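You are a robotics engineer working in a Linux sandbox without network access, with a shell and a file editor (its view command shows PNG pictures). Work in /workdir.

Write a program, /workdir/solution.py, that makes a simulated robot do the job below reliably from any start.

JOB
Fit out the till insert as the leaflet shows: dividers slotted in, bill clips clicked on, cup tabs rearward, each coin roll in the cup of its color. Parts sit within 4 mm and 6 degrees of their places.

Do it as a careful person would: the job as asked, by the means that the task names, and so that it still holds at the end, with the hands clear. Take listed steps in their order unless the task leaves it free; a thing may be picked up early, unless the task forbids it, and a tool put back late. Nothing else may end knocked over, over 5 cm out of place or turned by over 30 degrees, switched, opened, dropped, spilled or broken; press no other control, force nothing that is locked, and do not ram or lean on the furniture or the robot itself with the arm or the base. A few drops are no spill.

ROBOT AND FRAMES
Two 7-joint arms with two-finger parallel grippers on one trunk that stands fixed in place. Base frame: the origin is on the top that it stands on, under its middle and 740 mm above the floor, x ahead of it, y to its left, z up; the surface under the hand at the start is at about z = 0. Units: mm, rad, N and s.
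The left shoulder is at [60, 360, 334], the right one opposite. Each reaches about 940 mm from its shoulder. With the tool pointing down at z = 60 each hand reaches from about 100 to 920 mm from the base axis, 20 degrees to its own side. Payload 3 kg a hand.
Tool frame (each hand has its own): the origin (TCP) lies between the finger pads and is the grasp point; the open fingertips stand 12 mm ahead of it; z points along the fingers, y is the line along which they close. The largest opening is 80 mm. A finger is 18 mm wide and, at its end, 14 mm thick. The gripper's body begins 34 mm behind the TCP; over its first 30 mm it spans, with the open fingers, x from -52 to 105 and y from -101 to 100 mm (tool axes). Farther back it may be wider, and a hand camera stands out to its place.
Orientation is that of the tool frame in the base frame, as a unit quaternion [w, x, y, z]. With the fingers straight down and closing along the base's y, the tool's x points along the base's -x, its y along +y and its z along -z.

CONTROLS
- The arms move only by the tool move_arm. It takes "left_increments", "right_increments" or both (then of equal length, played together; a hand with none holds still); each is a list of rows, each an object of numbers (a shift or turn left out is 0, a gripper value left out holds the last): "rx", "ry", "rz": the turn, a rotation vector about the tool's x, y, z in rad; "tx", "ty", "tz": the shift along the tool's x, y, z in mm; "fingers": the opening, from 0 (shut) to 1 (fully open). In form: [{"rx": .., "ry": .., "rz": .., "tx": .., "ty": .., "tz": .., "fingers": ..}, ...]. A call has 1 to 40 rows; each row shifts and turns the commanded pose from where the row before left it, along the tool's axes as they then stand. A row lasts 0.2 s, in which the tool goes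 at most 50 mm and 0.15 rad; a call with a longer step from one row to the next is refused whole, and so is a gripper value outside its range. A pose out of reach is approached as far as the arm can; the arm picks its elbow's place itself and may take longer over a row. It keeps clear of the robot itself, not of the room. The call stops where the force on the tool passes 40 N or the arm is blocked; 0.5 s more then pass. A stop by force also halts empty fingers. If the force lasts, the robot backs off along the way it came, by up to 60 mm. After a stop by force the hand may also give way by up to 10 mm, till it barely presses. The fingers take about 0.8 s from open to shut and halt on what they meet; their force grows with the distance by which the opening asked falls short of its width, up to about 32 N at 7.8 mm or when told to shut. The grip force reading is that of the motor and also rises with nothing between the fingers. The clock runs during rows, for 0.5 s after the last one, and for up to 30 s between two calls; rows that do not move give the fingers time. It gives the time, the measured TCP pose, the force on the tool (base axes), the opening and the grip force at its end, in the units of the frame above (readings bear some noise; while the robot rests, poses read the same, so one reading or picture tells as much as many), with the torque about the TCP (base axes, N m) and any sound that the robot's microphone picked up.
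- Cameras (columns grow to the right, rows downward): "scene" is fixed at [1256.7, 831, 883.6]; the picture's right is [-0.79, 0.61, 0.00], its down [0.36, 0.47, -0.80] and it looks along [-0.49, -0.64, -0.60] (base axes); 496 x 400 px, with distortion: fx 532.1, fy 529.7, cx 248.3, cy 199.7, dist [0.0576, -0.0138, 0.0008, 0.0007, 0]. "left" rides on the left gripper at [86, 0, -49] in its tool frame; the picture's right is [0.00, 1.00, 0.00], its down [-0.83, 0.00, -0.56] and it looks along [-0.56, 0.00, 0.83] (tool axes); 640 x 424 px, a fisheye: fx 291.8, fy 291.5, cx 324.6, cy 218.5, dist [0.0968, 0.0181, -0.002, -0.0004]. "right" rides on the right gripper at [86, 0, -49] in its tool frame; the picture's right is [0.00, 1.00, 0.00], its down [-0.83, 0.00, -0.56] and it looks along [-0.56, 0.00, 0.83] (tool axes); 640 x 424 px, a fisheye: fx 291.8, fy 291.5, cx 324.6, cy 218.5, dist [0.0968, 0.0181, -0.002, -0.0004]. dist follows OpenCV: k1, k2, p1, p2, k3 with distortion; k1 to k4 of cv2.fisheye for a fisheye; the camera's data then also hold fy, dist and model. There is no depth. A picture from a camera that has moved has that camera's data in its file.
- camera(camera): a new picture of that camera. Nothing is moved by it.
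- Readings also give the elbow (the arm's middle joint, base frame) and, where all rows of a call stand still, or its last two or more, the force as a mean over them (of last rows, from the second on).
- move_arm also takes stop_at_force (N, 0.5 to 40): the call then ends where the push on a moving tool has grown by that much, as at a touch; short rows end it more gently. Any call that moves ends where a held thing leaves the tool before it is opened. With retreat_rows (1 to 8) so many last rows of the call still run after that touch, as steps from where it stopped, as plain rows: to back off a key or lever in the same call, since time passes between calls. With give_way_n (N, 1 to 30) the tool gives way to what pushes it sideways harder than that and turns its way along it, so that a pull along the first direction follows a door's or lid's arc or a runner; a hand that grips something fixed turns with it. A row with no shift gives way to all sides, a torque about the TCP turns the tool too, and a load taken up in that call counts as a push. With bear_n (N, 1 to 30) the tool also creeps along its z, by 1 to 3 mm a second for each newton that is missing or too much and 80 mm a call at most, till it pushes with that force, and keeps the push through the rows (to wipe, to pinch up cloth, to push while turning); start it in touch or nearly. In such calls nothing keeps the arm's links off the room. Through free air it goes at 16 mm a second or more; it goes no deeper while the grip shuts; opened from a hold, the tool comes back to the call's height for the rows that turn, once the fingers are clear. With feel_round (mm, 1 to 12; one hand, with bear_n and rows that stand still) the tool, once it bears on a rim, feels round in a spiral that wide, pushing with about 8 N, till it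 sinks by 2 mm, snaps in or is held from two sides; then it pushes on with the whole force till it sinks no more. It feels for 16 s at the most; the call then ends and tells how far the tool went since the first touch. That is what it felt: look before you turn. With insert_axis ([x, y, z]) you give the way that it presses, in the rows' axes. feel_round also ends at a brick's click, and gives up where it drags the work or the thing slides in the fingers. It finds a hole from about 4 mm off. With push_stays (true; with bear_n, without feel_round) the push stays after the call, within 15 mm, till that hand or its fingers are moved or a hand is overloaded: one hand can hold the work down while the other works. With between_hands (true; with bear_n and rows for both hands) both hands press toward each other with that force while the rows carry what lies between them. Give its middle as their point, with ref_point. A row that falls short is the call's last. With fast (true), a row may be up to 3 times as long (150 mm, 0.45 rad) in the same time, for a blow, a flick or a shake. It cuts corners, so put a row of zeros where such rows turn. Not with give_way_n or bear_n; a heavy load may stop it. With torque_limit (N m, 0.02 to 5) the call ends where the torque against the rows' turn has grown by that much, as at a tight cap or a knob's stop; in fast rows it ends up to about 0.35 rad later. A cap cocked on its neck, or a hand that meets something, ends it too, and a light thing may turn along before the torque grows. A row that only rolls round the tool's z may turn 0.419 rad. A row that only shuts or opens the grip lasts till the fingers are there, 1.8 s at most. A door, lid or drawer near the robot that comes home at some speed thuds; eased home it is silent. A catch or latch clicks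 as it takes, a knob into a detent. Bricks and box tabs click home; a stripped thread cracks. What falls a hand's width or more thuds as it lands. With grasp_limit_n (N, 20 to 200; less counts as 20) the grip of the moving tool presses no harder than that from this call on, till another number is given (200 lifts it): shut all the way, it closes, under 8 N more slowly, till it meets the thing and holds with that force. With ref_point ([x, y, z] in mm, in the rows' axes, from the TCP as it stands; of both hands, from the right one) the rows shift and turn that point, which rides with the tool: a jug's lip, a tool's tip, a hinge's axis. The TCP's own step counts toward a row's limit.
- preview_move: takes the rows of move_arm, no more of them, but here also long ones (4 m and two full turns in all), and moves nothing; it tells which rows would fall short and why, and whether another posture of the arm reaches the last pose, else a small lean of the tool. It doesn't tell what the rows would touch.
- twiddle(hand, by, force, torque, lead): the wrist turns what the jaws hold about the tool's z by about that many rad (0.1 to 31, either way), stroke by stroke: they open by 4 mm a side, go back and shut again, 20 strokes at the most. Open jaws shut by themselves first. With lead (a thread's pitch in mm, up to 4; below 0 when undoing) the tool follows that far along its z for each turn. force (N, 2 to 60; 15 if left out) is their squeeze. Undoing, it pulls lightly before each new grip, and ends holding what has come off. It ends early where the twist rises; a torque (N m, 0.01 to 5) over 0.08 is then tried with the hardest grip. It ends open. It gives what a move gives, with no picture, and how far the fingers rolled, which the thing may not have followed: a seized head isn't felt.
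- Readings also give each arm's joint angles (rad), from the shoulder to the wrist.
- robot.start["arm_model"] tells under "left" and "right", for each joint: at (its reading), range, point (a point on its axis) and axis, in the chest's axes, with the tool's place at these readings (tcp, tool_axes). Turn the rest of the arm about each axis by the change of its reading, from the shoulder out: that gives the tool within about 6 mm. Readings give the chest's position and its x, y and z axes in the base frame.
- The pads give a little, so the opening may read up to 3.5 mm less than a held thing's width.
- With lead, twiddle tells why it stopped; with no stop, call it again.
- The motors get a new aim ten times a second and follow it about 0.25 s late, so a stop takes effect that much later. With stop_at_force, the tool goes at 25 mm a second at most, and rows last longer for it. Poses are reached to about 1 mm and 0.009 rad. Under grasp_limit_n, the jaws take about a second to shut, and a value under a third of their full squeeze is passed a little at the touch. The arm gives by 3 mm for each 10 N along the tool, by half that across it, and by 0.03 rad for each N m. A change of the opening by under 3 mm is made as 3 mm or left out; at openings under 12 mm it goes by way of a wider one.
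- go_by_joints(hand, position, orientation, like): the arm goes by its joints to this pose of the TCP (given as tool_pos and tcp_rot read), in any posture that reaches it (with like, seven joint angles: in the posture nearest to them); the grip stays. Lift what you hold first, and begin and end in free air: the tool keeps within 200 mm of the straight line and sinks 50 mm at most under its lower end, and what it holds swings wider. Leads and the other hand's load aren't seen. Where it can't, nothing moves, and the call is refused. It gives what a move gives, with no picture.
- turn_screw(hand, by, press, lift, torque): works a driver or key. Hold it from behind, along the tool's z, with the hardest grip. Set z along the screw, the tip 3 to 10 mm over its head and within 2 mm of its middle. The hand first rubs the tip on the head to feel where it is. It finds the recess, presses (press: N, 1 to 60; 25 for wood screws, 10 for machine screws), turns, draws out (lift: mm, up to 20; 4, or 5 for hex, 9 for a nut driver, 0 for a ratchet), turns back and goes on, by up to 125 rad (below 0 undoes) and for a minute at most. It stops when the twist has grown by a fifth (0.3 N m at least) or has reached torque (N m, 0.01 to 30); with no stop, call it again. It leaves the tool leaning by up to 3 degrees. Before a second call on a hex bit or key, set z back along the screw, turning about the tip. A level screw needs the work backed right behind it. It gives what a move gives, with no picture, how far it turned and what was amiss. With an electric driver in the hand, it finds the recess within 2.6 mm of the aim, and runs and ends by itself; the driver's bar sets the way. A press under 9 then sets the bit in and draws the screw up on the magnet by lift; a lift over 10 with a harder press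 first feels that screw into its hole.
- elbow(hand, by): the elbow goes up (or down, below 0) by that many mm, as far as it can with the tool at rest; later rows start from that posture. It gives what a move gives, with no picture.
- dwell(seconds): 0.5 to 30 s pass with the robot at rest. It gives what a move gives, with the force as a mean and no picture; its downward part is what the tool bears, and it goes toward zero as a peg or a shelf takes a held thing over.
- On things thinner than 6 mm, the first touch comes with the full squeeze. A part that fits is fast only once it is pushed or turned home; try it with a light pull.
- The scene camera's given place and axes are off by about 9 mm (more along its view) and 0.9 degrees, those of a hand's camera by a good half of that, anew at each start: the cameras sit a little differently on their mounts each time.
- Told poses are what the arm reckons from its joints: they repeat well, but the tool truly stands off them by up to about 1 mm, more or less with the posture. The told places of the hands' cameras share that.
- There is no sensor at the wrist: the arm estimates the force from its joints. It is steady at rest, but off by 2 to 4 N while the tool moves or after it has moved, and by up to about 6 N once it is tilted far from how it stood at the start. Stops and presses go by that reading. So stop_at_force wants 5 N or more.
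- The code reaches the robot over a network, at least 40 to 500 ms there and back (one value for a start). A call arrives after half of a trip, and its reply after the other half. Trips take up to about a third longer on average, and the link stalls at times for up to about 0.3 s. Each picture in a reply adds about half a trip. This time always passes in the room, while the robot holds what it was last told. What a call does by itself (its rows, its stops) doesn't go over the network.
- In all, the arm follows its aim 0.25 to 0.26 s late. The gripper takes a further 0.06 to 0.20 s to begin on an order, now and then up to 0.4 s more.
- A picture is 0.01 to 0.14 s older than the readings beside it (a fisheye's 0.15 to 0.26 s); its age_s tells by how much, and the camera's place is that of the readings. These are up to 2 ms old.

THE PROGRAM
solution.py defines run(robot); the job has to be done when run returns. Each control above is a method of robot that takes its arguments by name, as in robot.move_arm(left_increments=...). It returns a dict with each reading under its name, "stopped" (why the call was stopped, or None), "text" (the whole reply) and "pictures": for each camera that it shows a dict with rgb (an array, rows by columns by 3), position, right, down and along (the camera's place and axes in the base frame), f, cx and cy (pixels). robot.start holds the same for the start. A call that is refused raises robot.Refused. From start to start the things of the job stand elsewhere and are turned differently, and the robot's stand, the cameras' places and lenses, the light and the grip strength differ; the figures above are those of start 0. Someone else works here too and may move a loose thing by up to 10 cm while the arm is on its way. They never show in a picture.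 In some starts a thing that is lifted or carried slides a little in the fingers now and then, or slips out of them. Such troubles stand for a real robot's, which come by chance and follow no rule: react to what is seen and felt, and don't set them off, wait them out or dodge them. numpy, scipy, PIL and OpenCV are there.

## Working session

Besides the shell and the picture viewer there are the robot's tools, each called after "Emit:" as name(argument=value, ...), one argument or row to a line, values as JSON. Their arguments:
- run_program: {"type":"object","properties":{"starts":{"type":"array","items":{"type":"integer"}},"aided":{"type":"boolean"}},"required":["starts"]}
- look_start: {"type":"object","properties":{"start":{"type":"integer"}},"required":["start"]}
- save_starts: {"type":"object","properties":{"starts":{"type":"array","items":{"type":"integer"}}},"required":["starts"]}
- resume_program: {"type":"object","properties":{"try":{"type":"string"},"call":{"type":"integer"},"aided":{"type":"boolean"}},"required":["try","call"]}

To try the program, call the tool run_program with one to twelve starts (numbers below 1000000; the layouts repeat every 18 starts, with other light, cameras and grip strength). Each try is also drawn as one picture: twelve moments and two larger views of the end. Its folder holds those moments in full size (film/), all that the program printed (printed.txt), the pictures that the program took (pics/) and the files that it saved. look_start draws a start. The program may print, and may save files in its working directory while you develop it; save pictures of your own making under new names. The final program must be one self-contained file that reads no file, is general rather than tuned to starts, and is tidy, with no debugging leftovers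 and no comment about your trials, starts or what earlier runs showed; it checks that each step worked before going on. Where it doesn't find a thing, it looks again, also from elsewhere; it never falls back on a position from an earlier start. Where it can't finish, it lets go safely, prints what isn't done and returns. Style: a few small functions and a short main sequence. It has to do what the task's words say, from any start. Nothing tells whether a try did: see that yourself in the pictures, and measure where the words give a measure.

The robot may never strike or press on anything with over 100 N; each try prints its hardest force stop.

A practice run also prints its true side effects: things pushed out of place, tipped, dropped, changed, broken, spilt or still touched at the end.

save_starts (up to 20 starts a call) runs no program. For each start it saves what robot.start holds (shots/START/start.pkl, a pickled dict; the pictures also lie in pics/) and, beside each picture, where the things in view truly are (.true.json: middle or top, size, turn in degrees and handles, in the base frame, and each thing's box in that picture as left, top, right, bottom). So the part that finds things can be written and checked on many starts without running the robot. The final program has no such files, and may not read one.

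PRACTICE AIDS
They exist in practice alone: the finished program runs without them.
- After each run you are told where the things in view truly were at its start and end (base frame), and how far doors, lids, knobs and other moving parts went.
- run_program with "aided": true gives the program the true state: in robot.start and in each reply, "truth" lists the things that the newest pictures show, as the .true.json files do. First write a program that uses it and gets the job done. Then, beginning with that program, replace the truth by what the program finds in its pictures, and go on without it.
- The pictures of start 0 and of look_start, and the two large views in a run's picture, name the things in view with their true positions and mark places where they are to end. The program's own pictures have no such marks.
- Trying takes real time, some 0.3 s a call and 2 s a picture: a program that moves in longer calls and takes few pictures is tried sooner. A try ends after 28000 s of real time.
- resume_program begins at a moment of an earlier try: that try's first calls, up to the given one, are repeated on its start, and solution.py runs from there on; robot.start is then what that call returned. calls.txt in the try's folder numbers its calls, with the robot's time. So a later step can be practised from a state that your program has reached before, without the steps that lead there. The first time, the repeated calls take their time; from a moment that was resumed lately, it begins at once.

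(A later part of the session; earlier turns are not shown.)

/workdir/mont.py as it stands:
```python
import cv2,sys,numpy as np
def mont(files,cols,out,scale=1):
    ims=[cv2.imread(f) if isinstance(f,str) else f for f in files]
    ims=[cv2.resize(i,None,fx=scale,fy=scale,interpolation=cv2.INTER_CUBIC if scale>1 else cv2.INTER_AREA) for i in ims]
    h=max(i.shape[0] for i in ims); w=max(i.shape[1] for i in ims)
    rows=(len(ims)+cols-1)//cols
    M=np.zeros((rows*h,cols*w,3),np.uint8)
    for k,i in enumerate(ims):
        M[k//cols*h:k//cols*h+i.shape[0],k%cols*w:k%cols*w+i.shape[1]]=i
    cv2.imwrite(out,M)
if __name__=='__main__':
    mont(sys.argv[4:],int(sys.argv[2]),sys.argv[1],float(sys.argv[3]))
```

View /workdir/v/a.png

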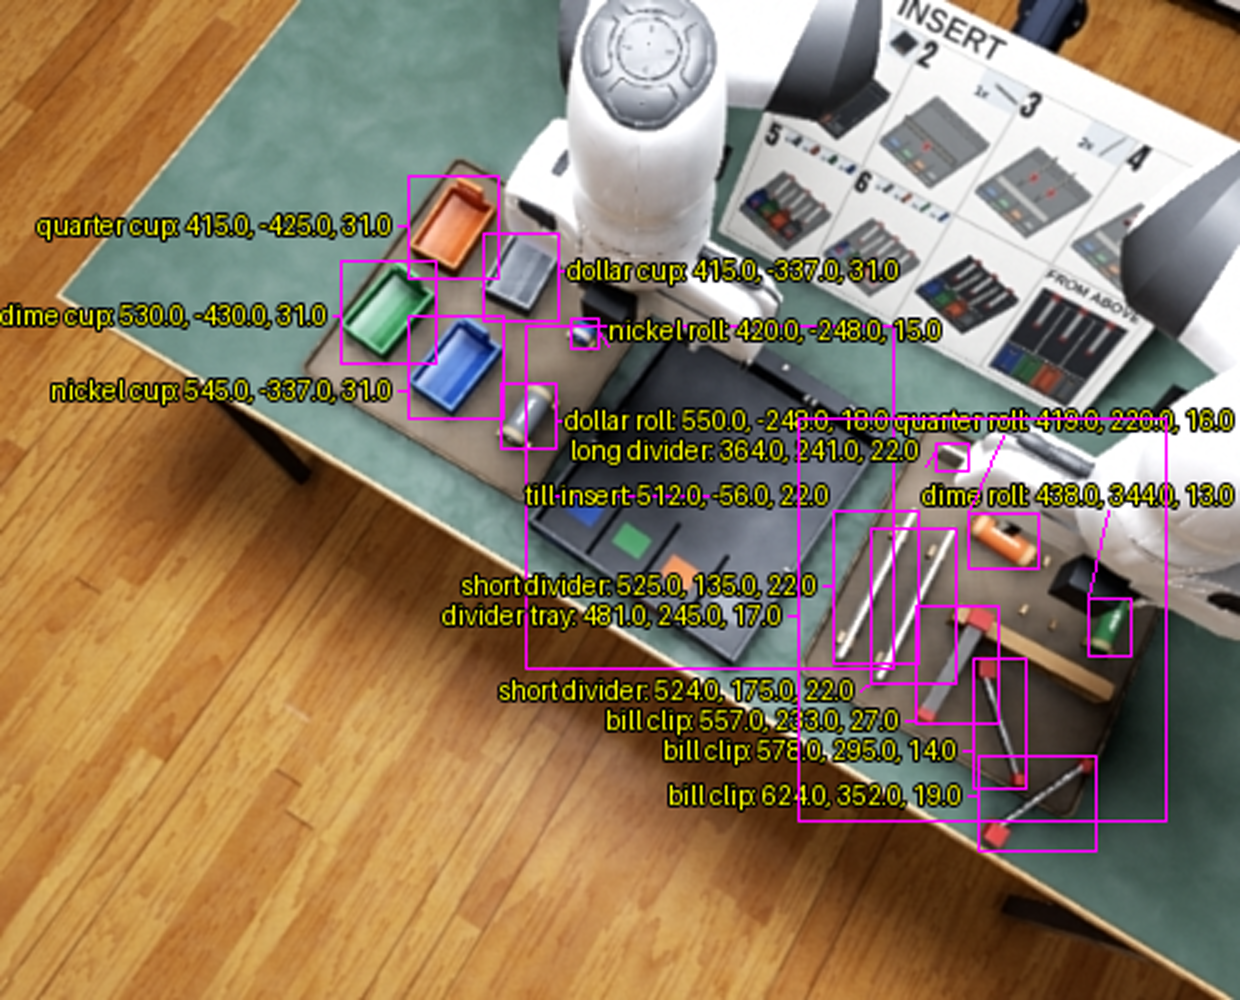

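```bash
cd /workdir; cat > base.py <<'E'
import time, pickle
import numpy as np, cv2
from scipy.spatial.transform import Rotation as Rot

def quat_R(q): return Rot.from_quat([q[1],q[2],q[3],q[0]]).as_matrix()
def R_quat(R):
    x,y,z,w=Rot.from_matrix(R).as_quat(); return [float(w),float(x),float(y),float(z)]
def rz(a): return Rot.from_rotvec([0,0,a]).as_matrix()
def ry(a): return Rot.from_rotvec([0,a,0]).as_matrix()
def rx(a): return Rot.from_rotvec([a,0,0]).as_matrix()
DOWN=np.diag([-1.,1,-1])
def down(yaw=0,pitch=0):
    return rz(np.radians(yaw))@ry(np.radians(pitch))@DOWN
class Bot:
    def __init__(s,robot):
        s.r=robot; s.last=robot.start; s.n=0
    def pose(s,h): return np.array(s.last[h+'_tool_pos'],float),quat_R(s.last[h+'_tcp_rot'])
    def rows(s,h,way,step=45,turn=0.14):
        p,R=s.pose(h); rows=[]
        for q,S in way:
            q=np.array(q,float); S=R if S is None else S
            rv=Rot.from_matrix(R.T@S).as_rotvec()
            n=max(1,int(np.ceil(max(np.linalg.norm(q-p)/step,np.linalg.norm(rv)/turn))))
            d=(q-p)/n
            for i in range(n):
                t=R.T@d
                rows.append(dict(tx=t[0],ty=t[1],tz=t[2],rx=rv[0]/n,ry=rv[1]/n,rz=rv[2]/n))
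                R=R@Rot.from_rotvec(rv/n).as_matrix()
            p=q
        return [{k:float(v) for k,v in r.items()} for r in rows]
    def play(s,h,rows,**kw):
        for i in range(0,len(rows),40):
            t=time.time()
            s.last=s.r.move_arm(**{h+'_increments':rows[i:i+40]},**kw)
            if s.last['stopped']: print('STOP',s.last['stopped']); break
        return s.last
    def go(s,h,p,R=None,fingers=None,step=45,**kw):
        rows=s.rows(h,[(p,R)],step)
        if fingers is not None: rows[0]['fingers']=fingers/80
        s.play(h,rows,**kw)
        a,A=s.pose(h)
        print('go',h,np.round(p,1),'err',np.round(a-p,1),'' if R is None else np.round(np.degrees(Rot.from_matrix(A@R.T).as_rotvec()),2),'F',s.last[h+'_wrist_force'],'w',s.last[h+'_grip_width'],'t',s.last['time'])
        return s.last
    def grip(s,h,w,**kw):
        s.play(h,[{'fingers':w/80}],**kw); print('grip',s.last[h+'_grip_width'],s.last[h+'_grip_force'])
    def cam_at(s,h,target,dist,yaw=0,elev=90):
        R=down(yaw,(elev-55.8))
        along=R@np.array([-0.5621,0,0.8271])
        c=np.array(target,float)-along*dist
        return s.go(h,c-R@np.array([86,0,-49.]),R)
    def shot(s,c,name):
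        r=s.r.camera(camera=c)
        pickle.dump({'pic':dict(r['pictures'][c]),'truth':r.get('truth'),'read':{k:v for k,v in s.last.items() if k not in('pictures','truth')}},open(name+'.pkl','wb'))
        return r['pictures'][c]
E
cat > e1.py <<'E'
def run(robot):
    b=Bot(robot)
    T=robot.start['truth']; print(T)
    t=time.time()
    b.go('right',[450,-400,330],down(0)); print(time.time()-t, b.last.keys(), type(b.last['pictures']), list(b.last['pictures'].keys())); print(b.last['text'])
    b.go('left',[520,200,330],down(-90))
    b.cam_at('left',[230,60,130],330,yaw=-170,elev=45); b.shot('left','leaf0'); print(b.last['text'])
    for y in (170,60,-40):
        b.cam_at('left',[230,y,170],200,yaw=-179,elev=45); b.shot('left','leafA%d'%y)
        b.cam_at('left',[270,y,90],200,yaw=-179,elev=45); b.shot('left','leafB%d'%y)
    b.cam_at('left',[410,69,30],170,yaw=-179,elev=56); b.shot('left','rear')
    b.go('left',[520,200,330],down(-90))
    b.cam_at('left',[543,69,20],280,yaw=0,elev=85); b.shot('left','top')
    b.cam_at('left',[420,69,30],160,yaw=0,elev=85); b.shot('left','toprear')
    b.cam_at('left',[620,69,10],170,yaw=0,elev=70); b.shot('left','topfront')
    b.cam_at('left',[447,350,30],170,yaw=0,elev=70); b.shot('left','long')
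    b.cam_at('left',[620,390,30],170,yaw=0,elev=70); b.shot('left','clips')
    b.cam_at('left',[640,453,30],170,yaw=-90,elev=40); b.shot('left','clipside')
    b.cam_at('left',[605,280,30],170,yaw=-90,elev=56); b.shot('left','shortside')
    b.cam_at('right',[520,-260,30],200,yaw=0,elev=75); b.shot('right','cups')
    print(b.last.get('truth'))
E
cat base.py e1.py > solution.py
```

```text
(no output)
```

Emit:
run_program(
  starts=[2],
  aided=true,
)

```text
start 2: the program ran to its end; ended at 39 s after 35 calls; force stops 0; side effects: none; picture: runs/003_start2/film.png
truly, at the start (base frame, mm): till insert middle [543.0, 69.0, 22.0], turned 90.0 degrees; long divider middle [447.0, 350.0, 22.0], turned 90.0 degrees; short divider middle [605.0, 240.0, 22.0], turned -180.0 degrees; short divider middle [605.0, 280.0, 22.0], turned -180.0 degrees; nickel cup middle [578.0, -213.0, 31.0], turned 104.0 degrees; nickel roll middle [470.0, -148.0, 15.0], turned 90.0 degrees; dime cup middle [582.0, -311.0, 31.0], turned 66.0 degrees; dime roll middle [524.0, 451.0, 13.0], turned 90.0 degrees; quarter cup middle [465.0, -325.0, 31.0], turned 92.0 degrees; quarter roll middle [520.0, 342.0, 16.0], turned 130.0 degrees; dollar cup middle [465.0, -237.0, 31.0], turned 95.0 degrees; dollar roll middle [600.0, -148.0, 18.0], turned 90.0 degrees; bill clip middle [640.0, 337.0, 27.0], turned 90.0 degrees; bill clip middle [640.0, 395.0, 27.0], turned 90.0 degrees; bill clip middle [639.0, 453.0, 27.0], turned 90.0 degrees; divider tray middle [564.0, 351.0, 17.0], turned 90.0 degrees
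truly, at the end (base frame, mm): till insert middle [543.0, 69.0, 22.0], turned 90.0 degrees; long divider middle [447.0, 350.0, 22.0], turned 90.0 degrees; short divider middle [605.0, 240.0, 22.0], turned -180.0 degrees; short divider middle [605.0, 280.0, 22.0], turned -180.0 degrees; nickel cup middle [578.0, -213.0, 31.0], turned 104.0 degrees; nickel roll middle [470.0, -148.0, 15.0], turned 90.0 degrees; dime cup middle [582.0, -311.0, 31.0], turned 66.0 degrees; dime roll middle [524.0, 451.0, 13.0], turned 90.0 degrees; quarter cup middle [465.0, -325.0, 31.0], turned 92.0 degrees; quarter roll middle [520.0, 342.0, 16.0], turned 130.0 degrees; dollar cup middle [465.0, -237.0, 31.0], turned 95.0 degrees; dollar roll middle [600.0, -148.0, 18.0], turned 90.0 degrees; bill clip middle [640.0, 337.0, 27.0], turned 90.0 degrees; bill clip middle [640.0, 395.0, 27.0], turned 90.0 degrees; bill clip middle [639.0, 453.0, 27.0], turned 90.0 degrees; divider tray middle [564.0, 351.0, 17.0], turned 90.0 degrees
o left [640.  487.1 115.5] err [-0.6  0.4  1.5] [ 0.19 -0.01 -0.08] F [0.0, -1.8, 0.1] w 80.0 t 34.1
go left [605.  289.2 121.6] err [ 0.6 -0.1 -0.4] [ 0.04 -0.08  0.49] F [0.1, -1.4, -0.6] w 80.0 t 35.8
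go right [ 533.3 -260.   148.6] err [ 0.1 -0.6  0.2] [-0.13  0.14 -0.09] F [-0.1, 0.3, -0.5] w 80.0 t 38.5
[{'name': 'till insert', 'centre': [543.0, 69.0, 22.0], 'size': [242.0, 287.0, 43.0], 'yaw': 90.0, 'tilt': 0, 'foot_top_z': [0.0, 43.0]}, {'name': 'long divider', 'centre': [447.0, 350.0, 22.0], 'size': [231.0, 9.0, 36.0], 'yaw': 90.0, 'tilt': 0, 'foot_top_z': [4.0, 40.0]}, {'name': 'short divider', 'centre': [605.0, 240.0, 22.0], 'size': [165.0, 4.0, 36.0], 'yaw': -180.0, 'tilt': 0, 'foot_top_z': [4.0, 40.0]}, {'name': 'short divider', 'centre': [605.0, 280.0, 22.0], 'size': [165.0, 4.0, 36.0], 'yaw': -180.0, 'tilt': 0, 'foot_top_z': [4.0, 40.0]}, {'name': 'nickel cup', 'centre': [578.0, -213.0, 31.0], 'size': [56.0, 84.0, 54.0], 'yaw': 104.0, 'tilt': 0, 'foot_top_z': [4.0, 58.0]}, {'name': 'nickel roll', 'centre': [470.0, -148.0, 15.0], 'size': [22.0, 66.0, 22.0], 'yaw': 90.0, 'tilt': 0, 'foot_top_z': [4.0, 26.0]}, {'name': 'dime cup', 'centre': [582.0, -311.0, 31.0], 'size': [56.0, 84.0, 54.0], 'yaw': 66.0, 'tilt': 0, 'foot_top_z': [4.0, 58.0]}, {'name': 'dime roll', 'centre': [524.0, 451.0, 13.0], 'size': [19.0, 66.0, 19.0], 'yaw': 90.0, 'tilt': 0, 'foot_top_z': [4.0, 23.0]}, {'name': 'quarter cup', 'centre': [465.0, -325.0, 31.0], 'size': [56.0, 84.0, 54.0], 'yaw': 92.0, 'tilt': 0, 'foot_top_z': [4.0, 58.0]}, {'name': 'quarter roll', 'centre': [520.0, 342.0, 16.0], 'size': [25.0, 66.0, 25.0], 'yaw': 130.0, 'tilt': 0, 'foot_top_z': [4.0, 29.0]}, {'name': 'dollar cup', 'centre': [465.0, -237.0, 31.0], 'size': [56.0, 84.0, 54.0], 'yaw': 95.0, 'tilt': 0, 'foot_top_z': [4.0, 58.0]}, {'name': 'dollar roll', 'centre': [600.0, -148.0, 18.0], 'size': [27.0, 66.0, 27.0], 'yaw': 90.0, 'tilt': 0, 'foot_top_z': [4.0, 31.0]}, {'name': 'bill clip', 'centre': [640.0, 337.0, 27.0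], 'size': [20.0, 113.0, 46.0], 'yaw': 90.0, 'tilt': 0, 'foot_top_z': [4.0, 51.0]}, {'name': 'bill clip', 'centre': [640.0, 395.0, 27.0], 'size': [20.0, 113.0, 46.0], 'yaw': 90.0, 'tilt': 0, 'foot_top_z': [4.0, 51.0]}, {'name': 'bill clip', 'centre': [639.0, 453.0, 27.0], 'size': [20.0, 113.0, 46.0], 'yaw': 90.0, 'tilt': 0, 'foot_top_z': [4.0, 51.0]}, {'name': 'divider tray', 'centre': [564.0, 351.0, 17.0], 'size': [280.0, 300.0, 34.0], 'yaw': 90.0, 'tilt': 0, 'foot_top_z': [0.0, 35.0]}]
```

```bash
cd /workdir; R=runs/003_start2; ls $R $R/pics $R/film; cut -c1-250 $R/printed.txt; cat $R/calls.txt | cut -c1-150 | head
```

```text
runs/003_start2:
calls.txt
clips.pkl
clipside.pkl
cups.pkl
film
film.png
leaf0.pkl
leafA-40.pkl
leafA170.pkl
leafA60.pkl
leafB-40.pkl
leafB170.pkl
leafB60.pkl
long.pkl
pics
printed.txt
rear.pkl
shortside.pkl
solution.py
top.pkl
topfront.pkl
toprear.pkl

runs/003_start2/film:
00_0s.png
01_5s.png
02_5s.png
03_11s.png
04_16s.png
05_16s.png
06_24s.png
07_24s.png
08_29s.png
09_36s.png
10_36s.png
11_39s.png

runs/003_start2/pics:
000_left.json
000_left.png
000_right.json
000_right.png
000_scene.json
000_scene.png
005_left.json
005_left.png
007_left.json
007_left.png
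010_left.json
010_left.png
012_left.json
012_left.png
014_left.json
014_left.png
016_left.json
016_left.png
019_left.json
019_left.png
021_left.json
021_left.png
025_left.json
025_left.png
027_left.json
027_left.png
029_left.json
029_left.png
032_left.json
032_left.png
034_left.json
034_left.png
036_left.json
036_left.png
039_left.json
039_left.png
041_right.json
041_right.png
[{'name': 'till insert', 'centre': [543.0, 69.0, 22.0], 'size': [242.0, 287.0, 43.0], 'yaw': 90.0, 'tilt': 0, 'foot_top_z': [0.0, 43.0]}, {'name': 'long divider', 'centre': [447.0, 350.0, 22.0], 'size': [231.0, 9.0, 36.0], 'yaw': 90.0, 'tilt': 0, 'fo
go right [ 450 -400  330] err [-0.9 -0.2  0. ] [ 0.23 -0.11  0.11] F [0.8, 0.7, 1.4] w 80.0 t 2.2
1.489107370376587 dict_keys(['stopped', 'text', 'time', 'left_tool_pos', 'left_tcp_rot', 'left_wrist_force', 'left_torque', 'left_grip_width', 'left_grip_force', 'left_joint angles', 'left_elbow', 'right_tool_pos', 'right_tcp_rot', 'right_wrist_force
time: 2.2
left_tool_pos: [517.9, 428.0, 283.6]
left_tcp_rot: [0.0, -0.001, 1.0, 0.0]
left_wrist_force: [0.3, -0.6, -0.6]
left_torque: [0.13, -0.01, -0.01]
left_grip_width: 80.0
left_grip_force: 0.1
left_joint angles: [-0.155, -0.192, 0.007, 2.421, 0.002, 0.915, -0.148]
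left_elbow: [79.9, 363.3, 660.1]
right_tool_pos: [449.1, -400.2, 330.0]
right_tcp_rot: [0.001, -0.001, 1.0, 0.002]
right_wrist_force: [0.8, 0.7, 1.4]
right_torque: [-0.07, 0.12, 0.11]
right_grip_width: 80.0
right_grip_force: 0.0
right_joint angles: [0.171, -0.494, -0.257, 2.557, -0.133, 1.068, 0.007]
right_elbow: [-15.1, -394.1, 650.0]
right joints allow a turn about the tool's z of: [2.967, -4.363]
chest position: [0.1, 0.1, 334.1]
chest axes: [[1.0, -0.0001, 0.0], [0.0001, 1.0, 0.0], [0.0, 0.0, 1.0]]
go left [520 200 330] err [-0.7  0.   0.6] [-0.    0.16 -0.08] F [-0.3, -2.1, -0.2] w 80.0 t 5.2
go left [367.6  84.3 331.3] err [ 0.3  0.1 -0.3] [ 0.16 -0.19  0.01] F [-1.1, -1.2, -0.5] w 80.0 t 8.0
time: 8.0
left_tool_pos: [367.9, 84.4, 331.0]
left_tcp_rot: [0.007, 0.992, 0.087, -0.092]
left_wrist_force: [-1.1, -1.2, -0.5]
left_torque: [0.09, -0.18, 0.11]
left_grip_width: 80.0
left_grip_force: 0.0
left_joint angles: [0.531, -0.333, 0.133, 2.405, 0.192, 1.203, -2.395]
left_elbow: [32.0, 364.1, 659.0]
right_tool_pos: [450.0, -399.8, 330.2]
right_tcp_rot: [0.0, 0.0, 1.0, 0.0]
right_wrist_force: [0.7, 0.5, 1.9]
right_torque: [-0.06, 0.08, 0.12]
right_grip_width: 80.0
right_grip_force: 0.1
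right_joint angles: [0.171, -0.492, -0.253, 2.555, -0.136, 1.068, 0.012]
right_elbow: [-14.0, -393.9, 650.2]
left joints allow a turn about the tool's z of: [1.222, -5.061]
chest position: [0.1, 0.1, 334.1]
chest axes: [[1.0, 0.0, 0.0], [0.0, 1.0, 0.0], [0.0, 0.0, 1.0]]
go left [277.8 170.8 279.4] err [-0.7  0.2 -0.5] [-0.48 -0.25 -0.03] F [0.1, -1.0, -0.1] w 80.0 t 9.5
go left [317.8 170.8 199.4] err [ 0.2  0.3 -0.6] [0.32 0.57 0.01] F [0.1, -1.3, 1.5] w 80.0 t 10.6
go left [277.8  60.8 279.4] err [-0.6 -0.7  0.2] [-0.13 -0.25  0.05] F [0.2, -0.4, -0.3] w 80.0 t 12.3
go left [317.8  60.8 199.4] err [0.  0.9 0.4] [-0.02  0.34  0.04] F [0.6, -1.5, 0.4] w 80.0 t 13.5
go left [277.8 -39.2 279.4] err [-1.  -0.7 -0.2] [ 0.34 -0.24  0.12] F [0.1, -1.0, 1.0] w 80.0 t 14.8
go left [317.8 -39.2 199.4] err [ 0.9 -0.2 -0.8] [-0.03  0.11 -0.08] F [0.9, -2.7, -0.2] w 80.0 t 15.9
go left [419.2  69.2 121.6] err [ 0.1 -0.3  0.4] [-0.34 -0.15 -0.08] F [-1.5, -0.7, -0.3] w 80.0 t 17.4
go left [520 200 330] err [ 0.1 -0.7  0.2] [0.24 0.08 0.16] F [-1.0, -0.6, -0.1] w 80.0 t 20.6
go left [569.8  69.  214.2] err [-0.3 -0.9  0.7] [ 0.22 -0.13 -0.06] F [-0.4, -1.5, -0.5] w 80.0 t 23.6
go left [457.2  69.  104.7] err [-0.   0.6 -0.4] [-0.14 -0.38 -0.08] F [0.3, -1.9, -0.2] w 80.0 t 25.1
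go left [633.2  69.  101.2] err [ 0.4 -1.1 -1.1] [ 0.1   0.5  -0.13] F [-0.4, -1.3, -2.8] w 80.0 t 26.6
go left [460.2 350.  121.2] err [-1.7  0.4 -1.9] [-0.34 -0.42  0.04] F [-0.3, -2.0, -0.2] w 80.0 t 29.2
go left [633.2 390.  121.2] err [ 0.9 -0.2 -1.1] [-0.13  0.05 -0.1 ] F [-1.7, -1.4, 1.5] w 80.0 t 30.9
go left [640.  487.1 115.5] err [-0.6  0.4  1.5] [ 0.19 -0.01 -0.08] F [0.0, -1.8, 0.1] w 80.0 t 34.1
go left [605.  289.2 121.6] err [ 0.6 -0.1 -0.4] [ 0.04 -0.08  0.49] F [0.1, -1.4, -0.6] w 80.0 t 35.8
go right [ 533.3 -260.   148.6] err [ 0.1 -0.6  0.2] [-0.13  0.14 -0.09] F [-0.1, 0.3, -0.5] w 80.0 t 38.5
[{'name': 'till insert', 'centre': [543.0, 69.0, 22.0], 'size': [242.0, 287.0, 43.0], 'yaw': 90.0, 'tilt': 0, 'foot_top_z': [0.0, 43.0]}, {'name': 'long divider', 'centre': [447.0, 350.0, 22.0], 'size': [231.0, 9.0, 36.0], 'yaw': 90.0, 'tilt': 0, 'fo
1 2.2 s move_arm
2 5.2 s move_arm
3 8.0 s move_arm
4 8.1 s camera
5 9.5 s move_arm
6 9.6 s camera
7 10.6 s move_arm
8 10.7 s camera
9 12.3 s move_arm
10 12.4 s camera
```

```bash
cd /workdir; cat > show.py <<'E'
import sys,pickle,cv2
from mont import mont
def img(f): return pickle.load(open(f,'rb'))['pic']['rgb'][:,:,::-1].copy()
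if __name__=='__main__':
    d=sys.argv[1]
    mont([img(f'{d}/{n}.pkl') for n in sys.argv[4:]],int(sys.argv[2]),'v/a.png',float(sys.argv[3]))
E
python3 - <<'E'
import sys; sys.path.insert(0,'/workdir')
from show import *
R='/workdir/runs/003_start2/'
mont([img(R+n+'.pkl')[60:360,120:520] for n in ['leafA-40','leafA170','leafB-40','leafB170']],2,'/workdir/v/a.png',2.3)
E
```

```text
(no output)
```

View /workdir/v/a.png

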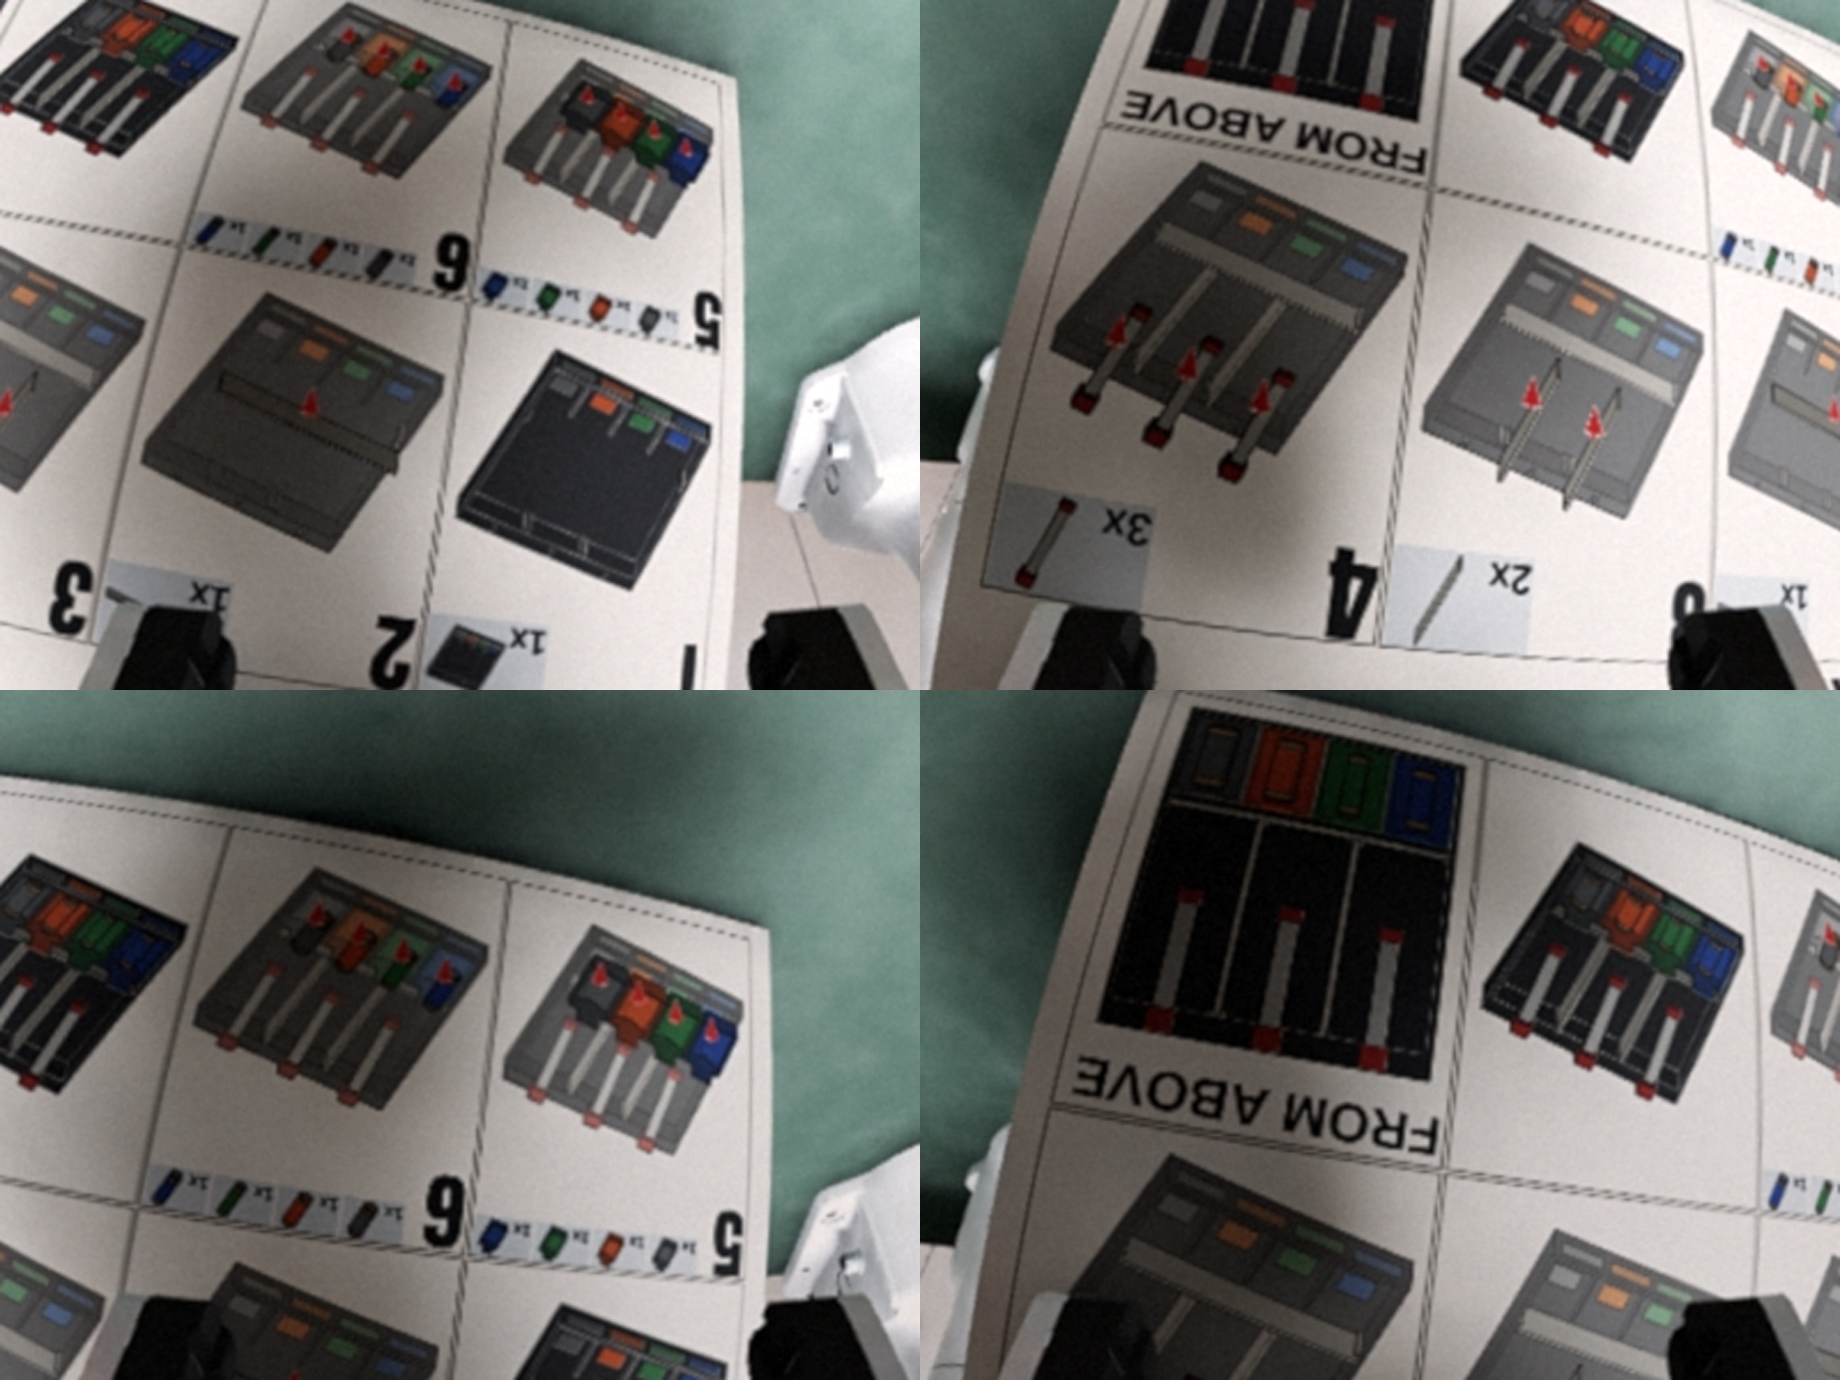

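```bash
cd /workdir; python3 show.py runs/003_start2 2 1.5 top rear toprear topfront; cp v/a.png v/b.png;  python3 show.py runs/003_start2 2 1.5 long clips clipside cups
```

```text
(no output)
```

View /workdir/v/b.png

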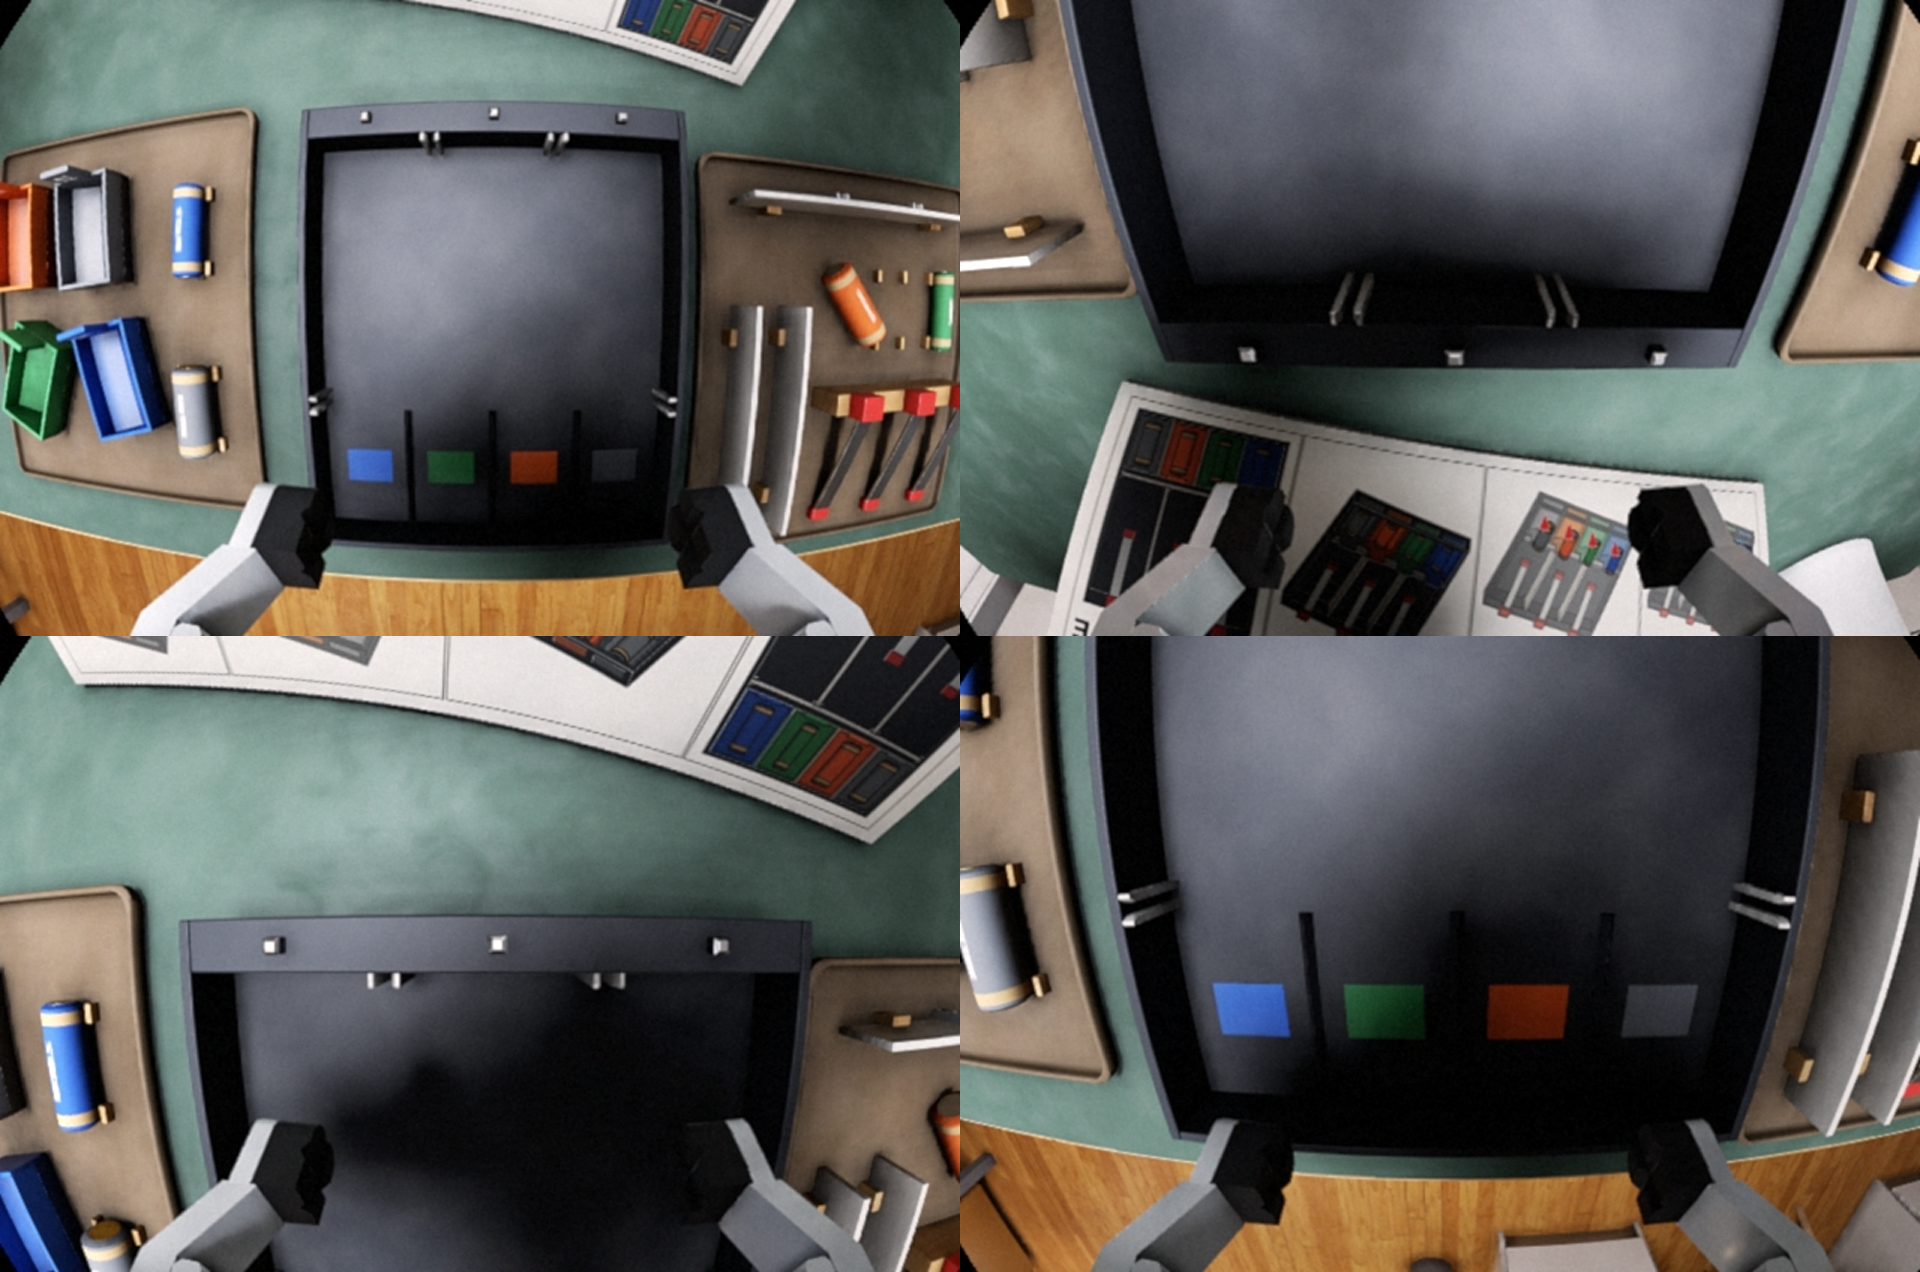

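View /workdir/v/a.png

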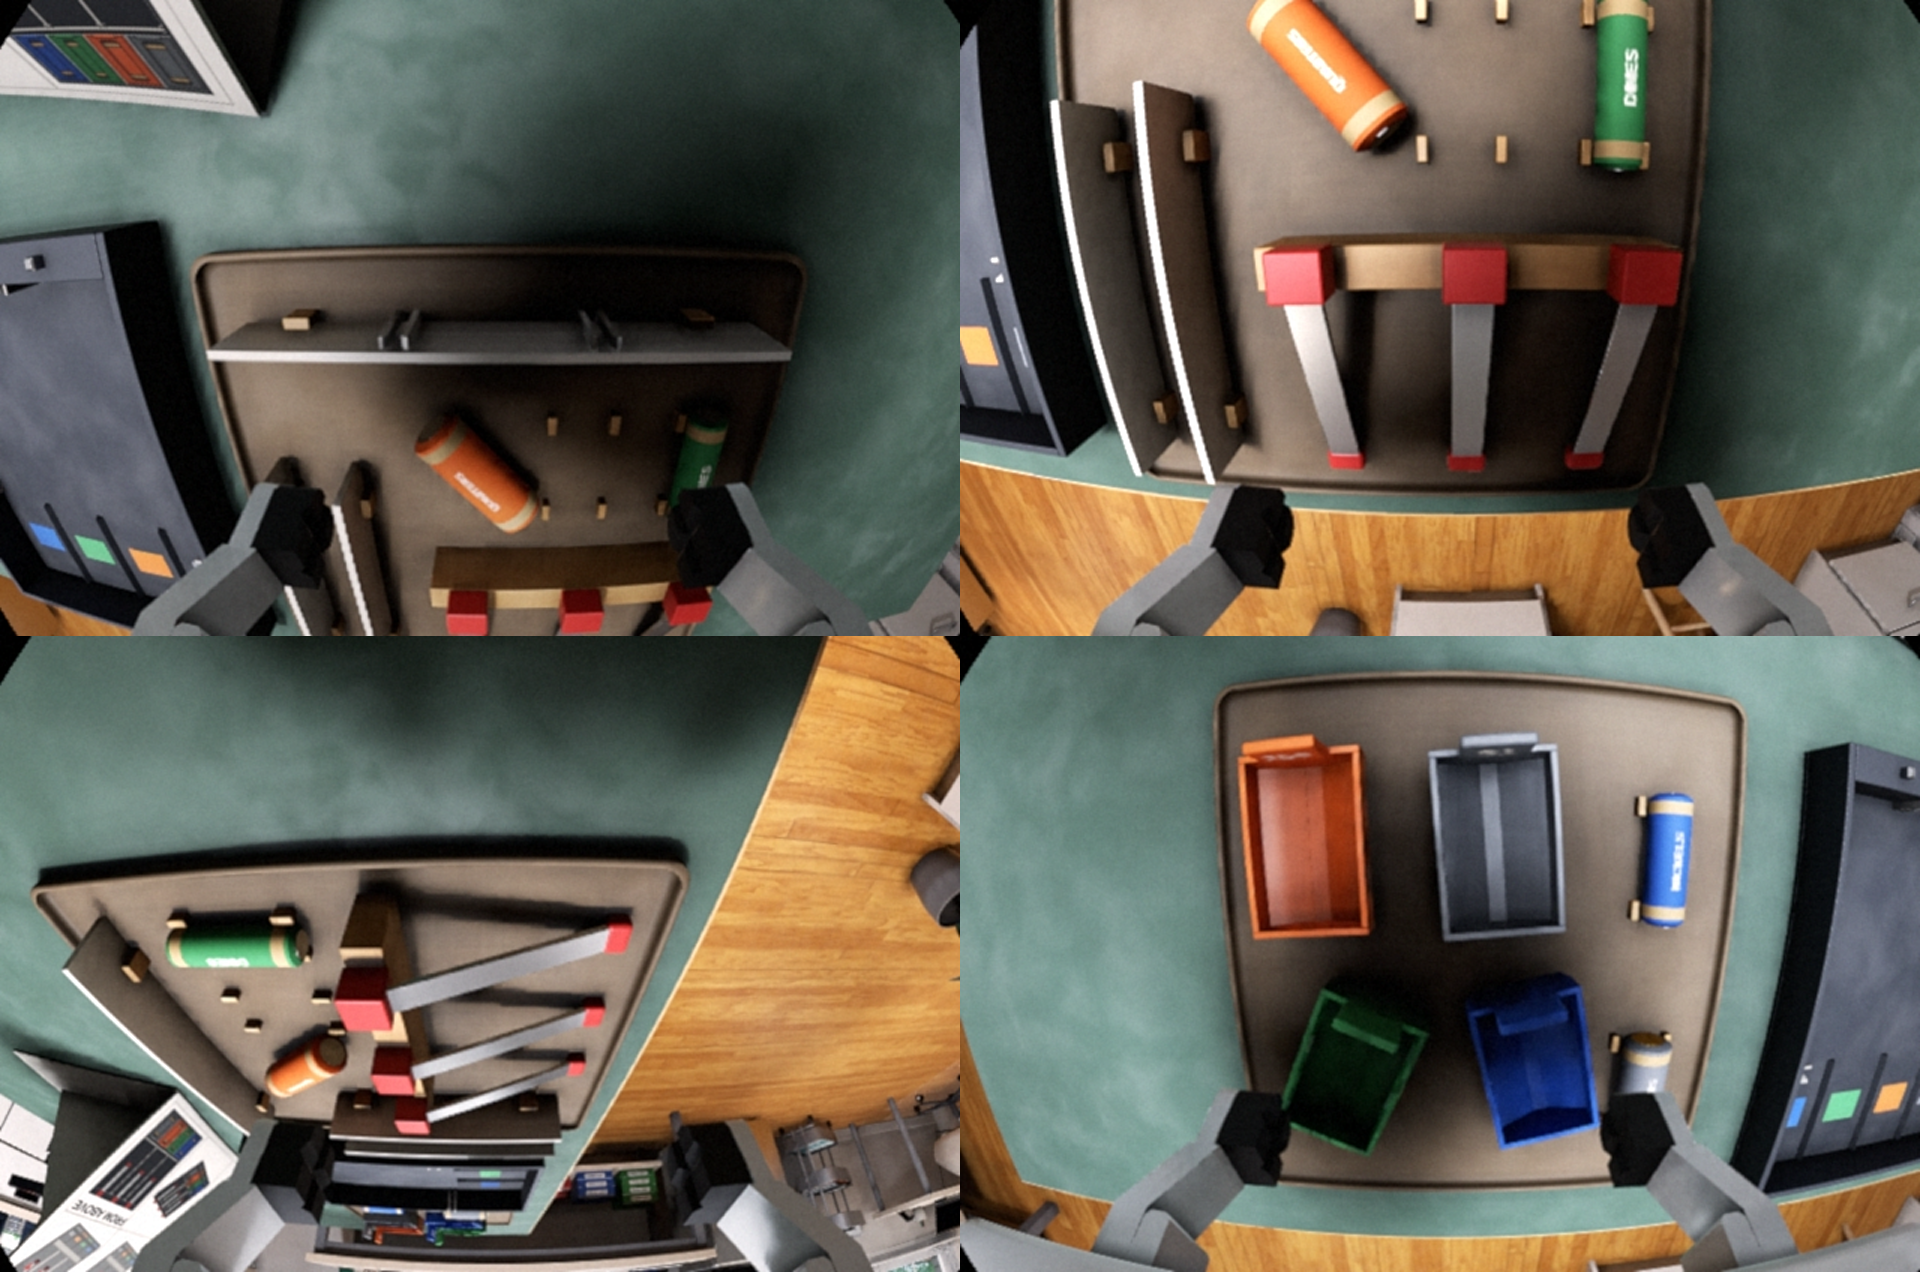

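```bash
cd /workdir; cat > e2.py <<'E'
def run(robot):
    b=Bot(robot)
    b.go('right',[450,-400,330],down(0))
    # calibration views of the insert
    C=np.array([504,50,20.])
    k=0
    for tgt,d,yaw,el in [(C,260,0,85),(C,230,60,60),(C,230,0,50),(C,230,-60,70),(C,230,-120,55),(C,230,-175,65),(C+[-110,0,10],130,-175,56),(C+[-110,0,10],130,-90,56),(C+[60,110,10],130,-90,70),(C+[60,-110,10],130,-90,50),(C+[-110,0,10],130,0,70)]:
        b.cam_at('left',tgt,d,yaw=yaw,elev=el); b.shot('left','ins%d'%k); k+=1
    b.go('left',[560,400,200],down(0))
    k=0
    for tgt,d,yaw,el in [((639,544,10),130,0,80),((639,544,10),130,60,50),((639,544,10),130,-60,50),((639,544,10),130,-110,45),((639,544,10),130,-175,60),((606,383,30),140,-175,50),((606,383,30),140,-90,45),((606,383,30),140,0,75),((413,340,30),150,0,50),((413,300,30),130,-90,60)]:
        b.cam_at('left',tgt,d,yaw=yaw,elev=el); b.shot('left','clip%d'%k); k+=1
    b.go('left',[520,400,300],down(0))
    k=0
    for tgt,d,yaw,el in [((540,-280,20),240,0,85),((540,-280,20),190,-60,55),((540,-280,20),190,0,50),((540,-280,20),190,90,55),((540,-280,20),190,175,60),((480,-230,20),140,175,75)]:
        b.cam_at('right',tgt,d,yaw=yaw,elev=el); b.shot('right','cup%d'%k); k+=1
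    b.go('right',[520,-300,300],down(90))
    # left hand seen by the right camera
    b.go('right',[560,-150,330],rz(np.pi/2)@down(0,-45))
    k=0
    for yaw,w in [(0,80),(90,80),(90,20),(45,20),(-45,20),(-90,20),(-135,0)]:
        b.go('left',[560,60,330],down(yaw),fingers=w); b.shot('right','hand%d'%k); b.shot('left','own%d'%k); k+=1
E
cat base.py e2.py > solution.py
```

```text
(no output)
```

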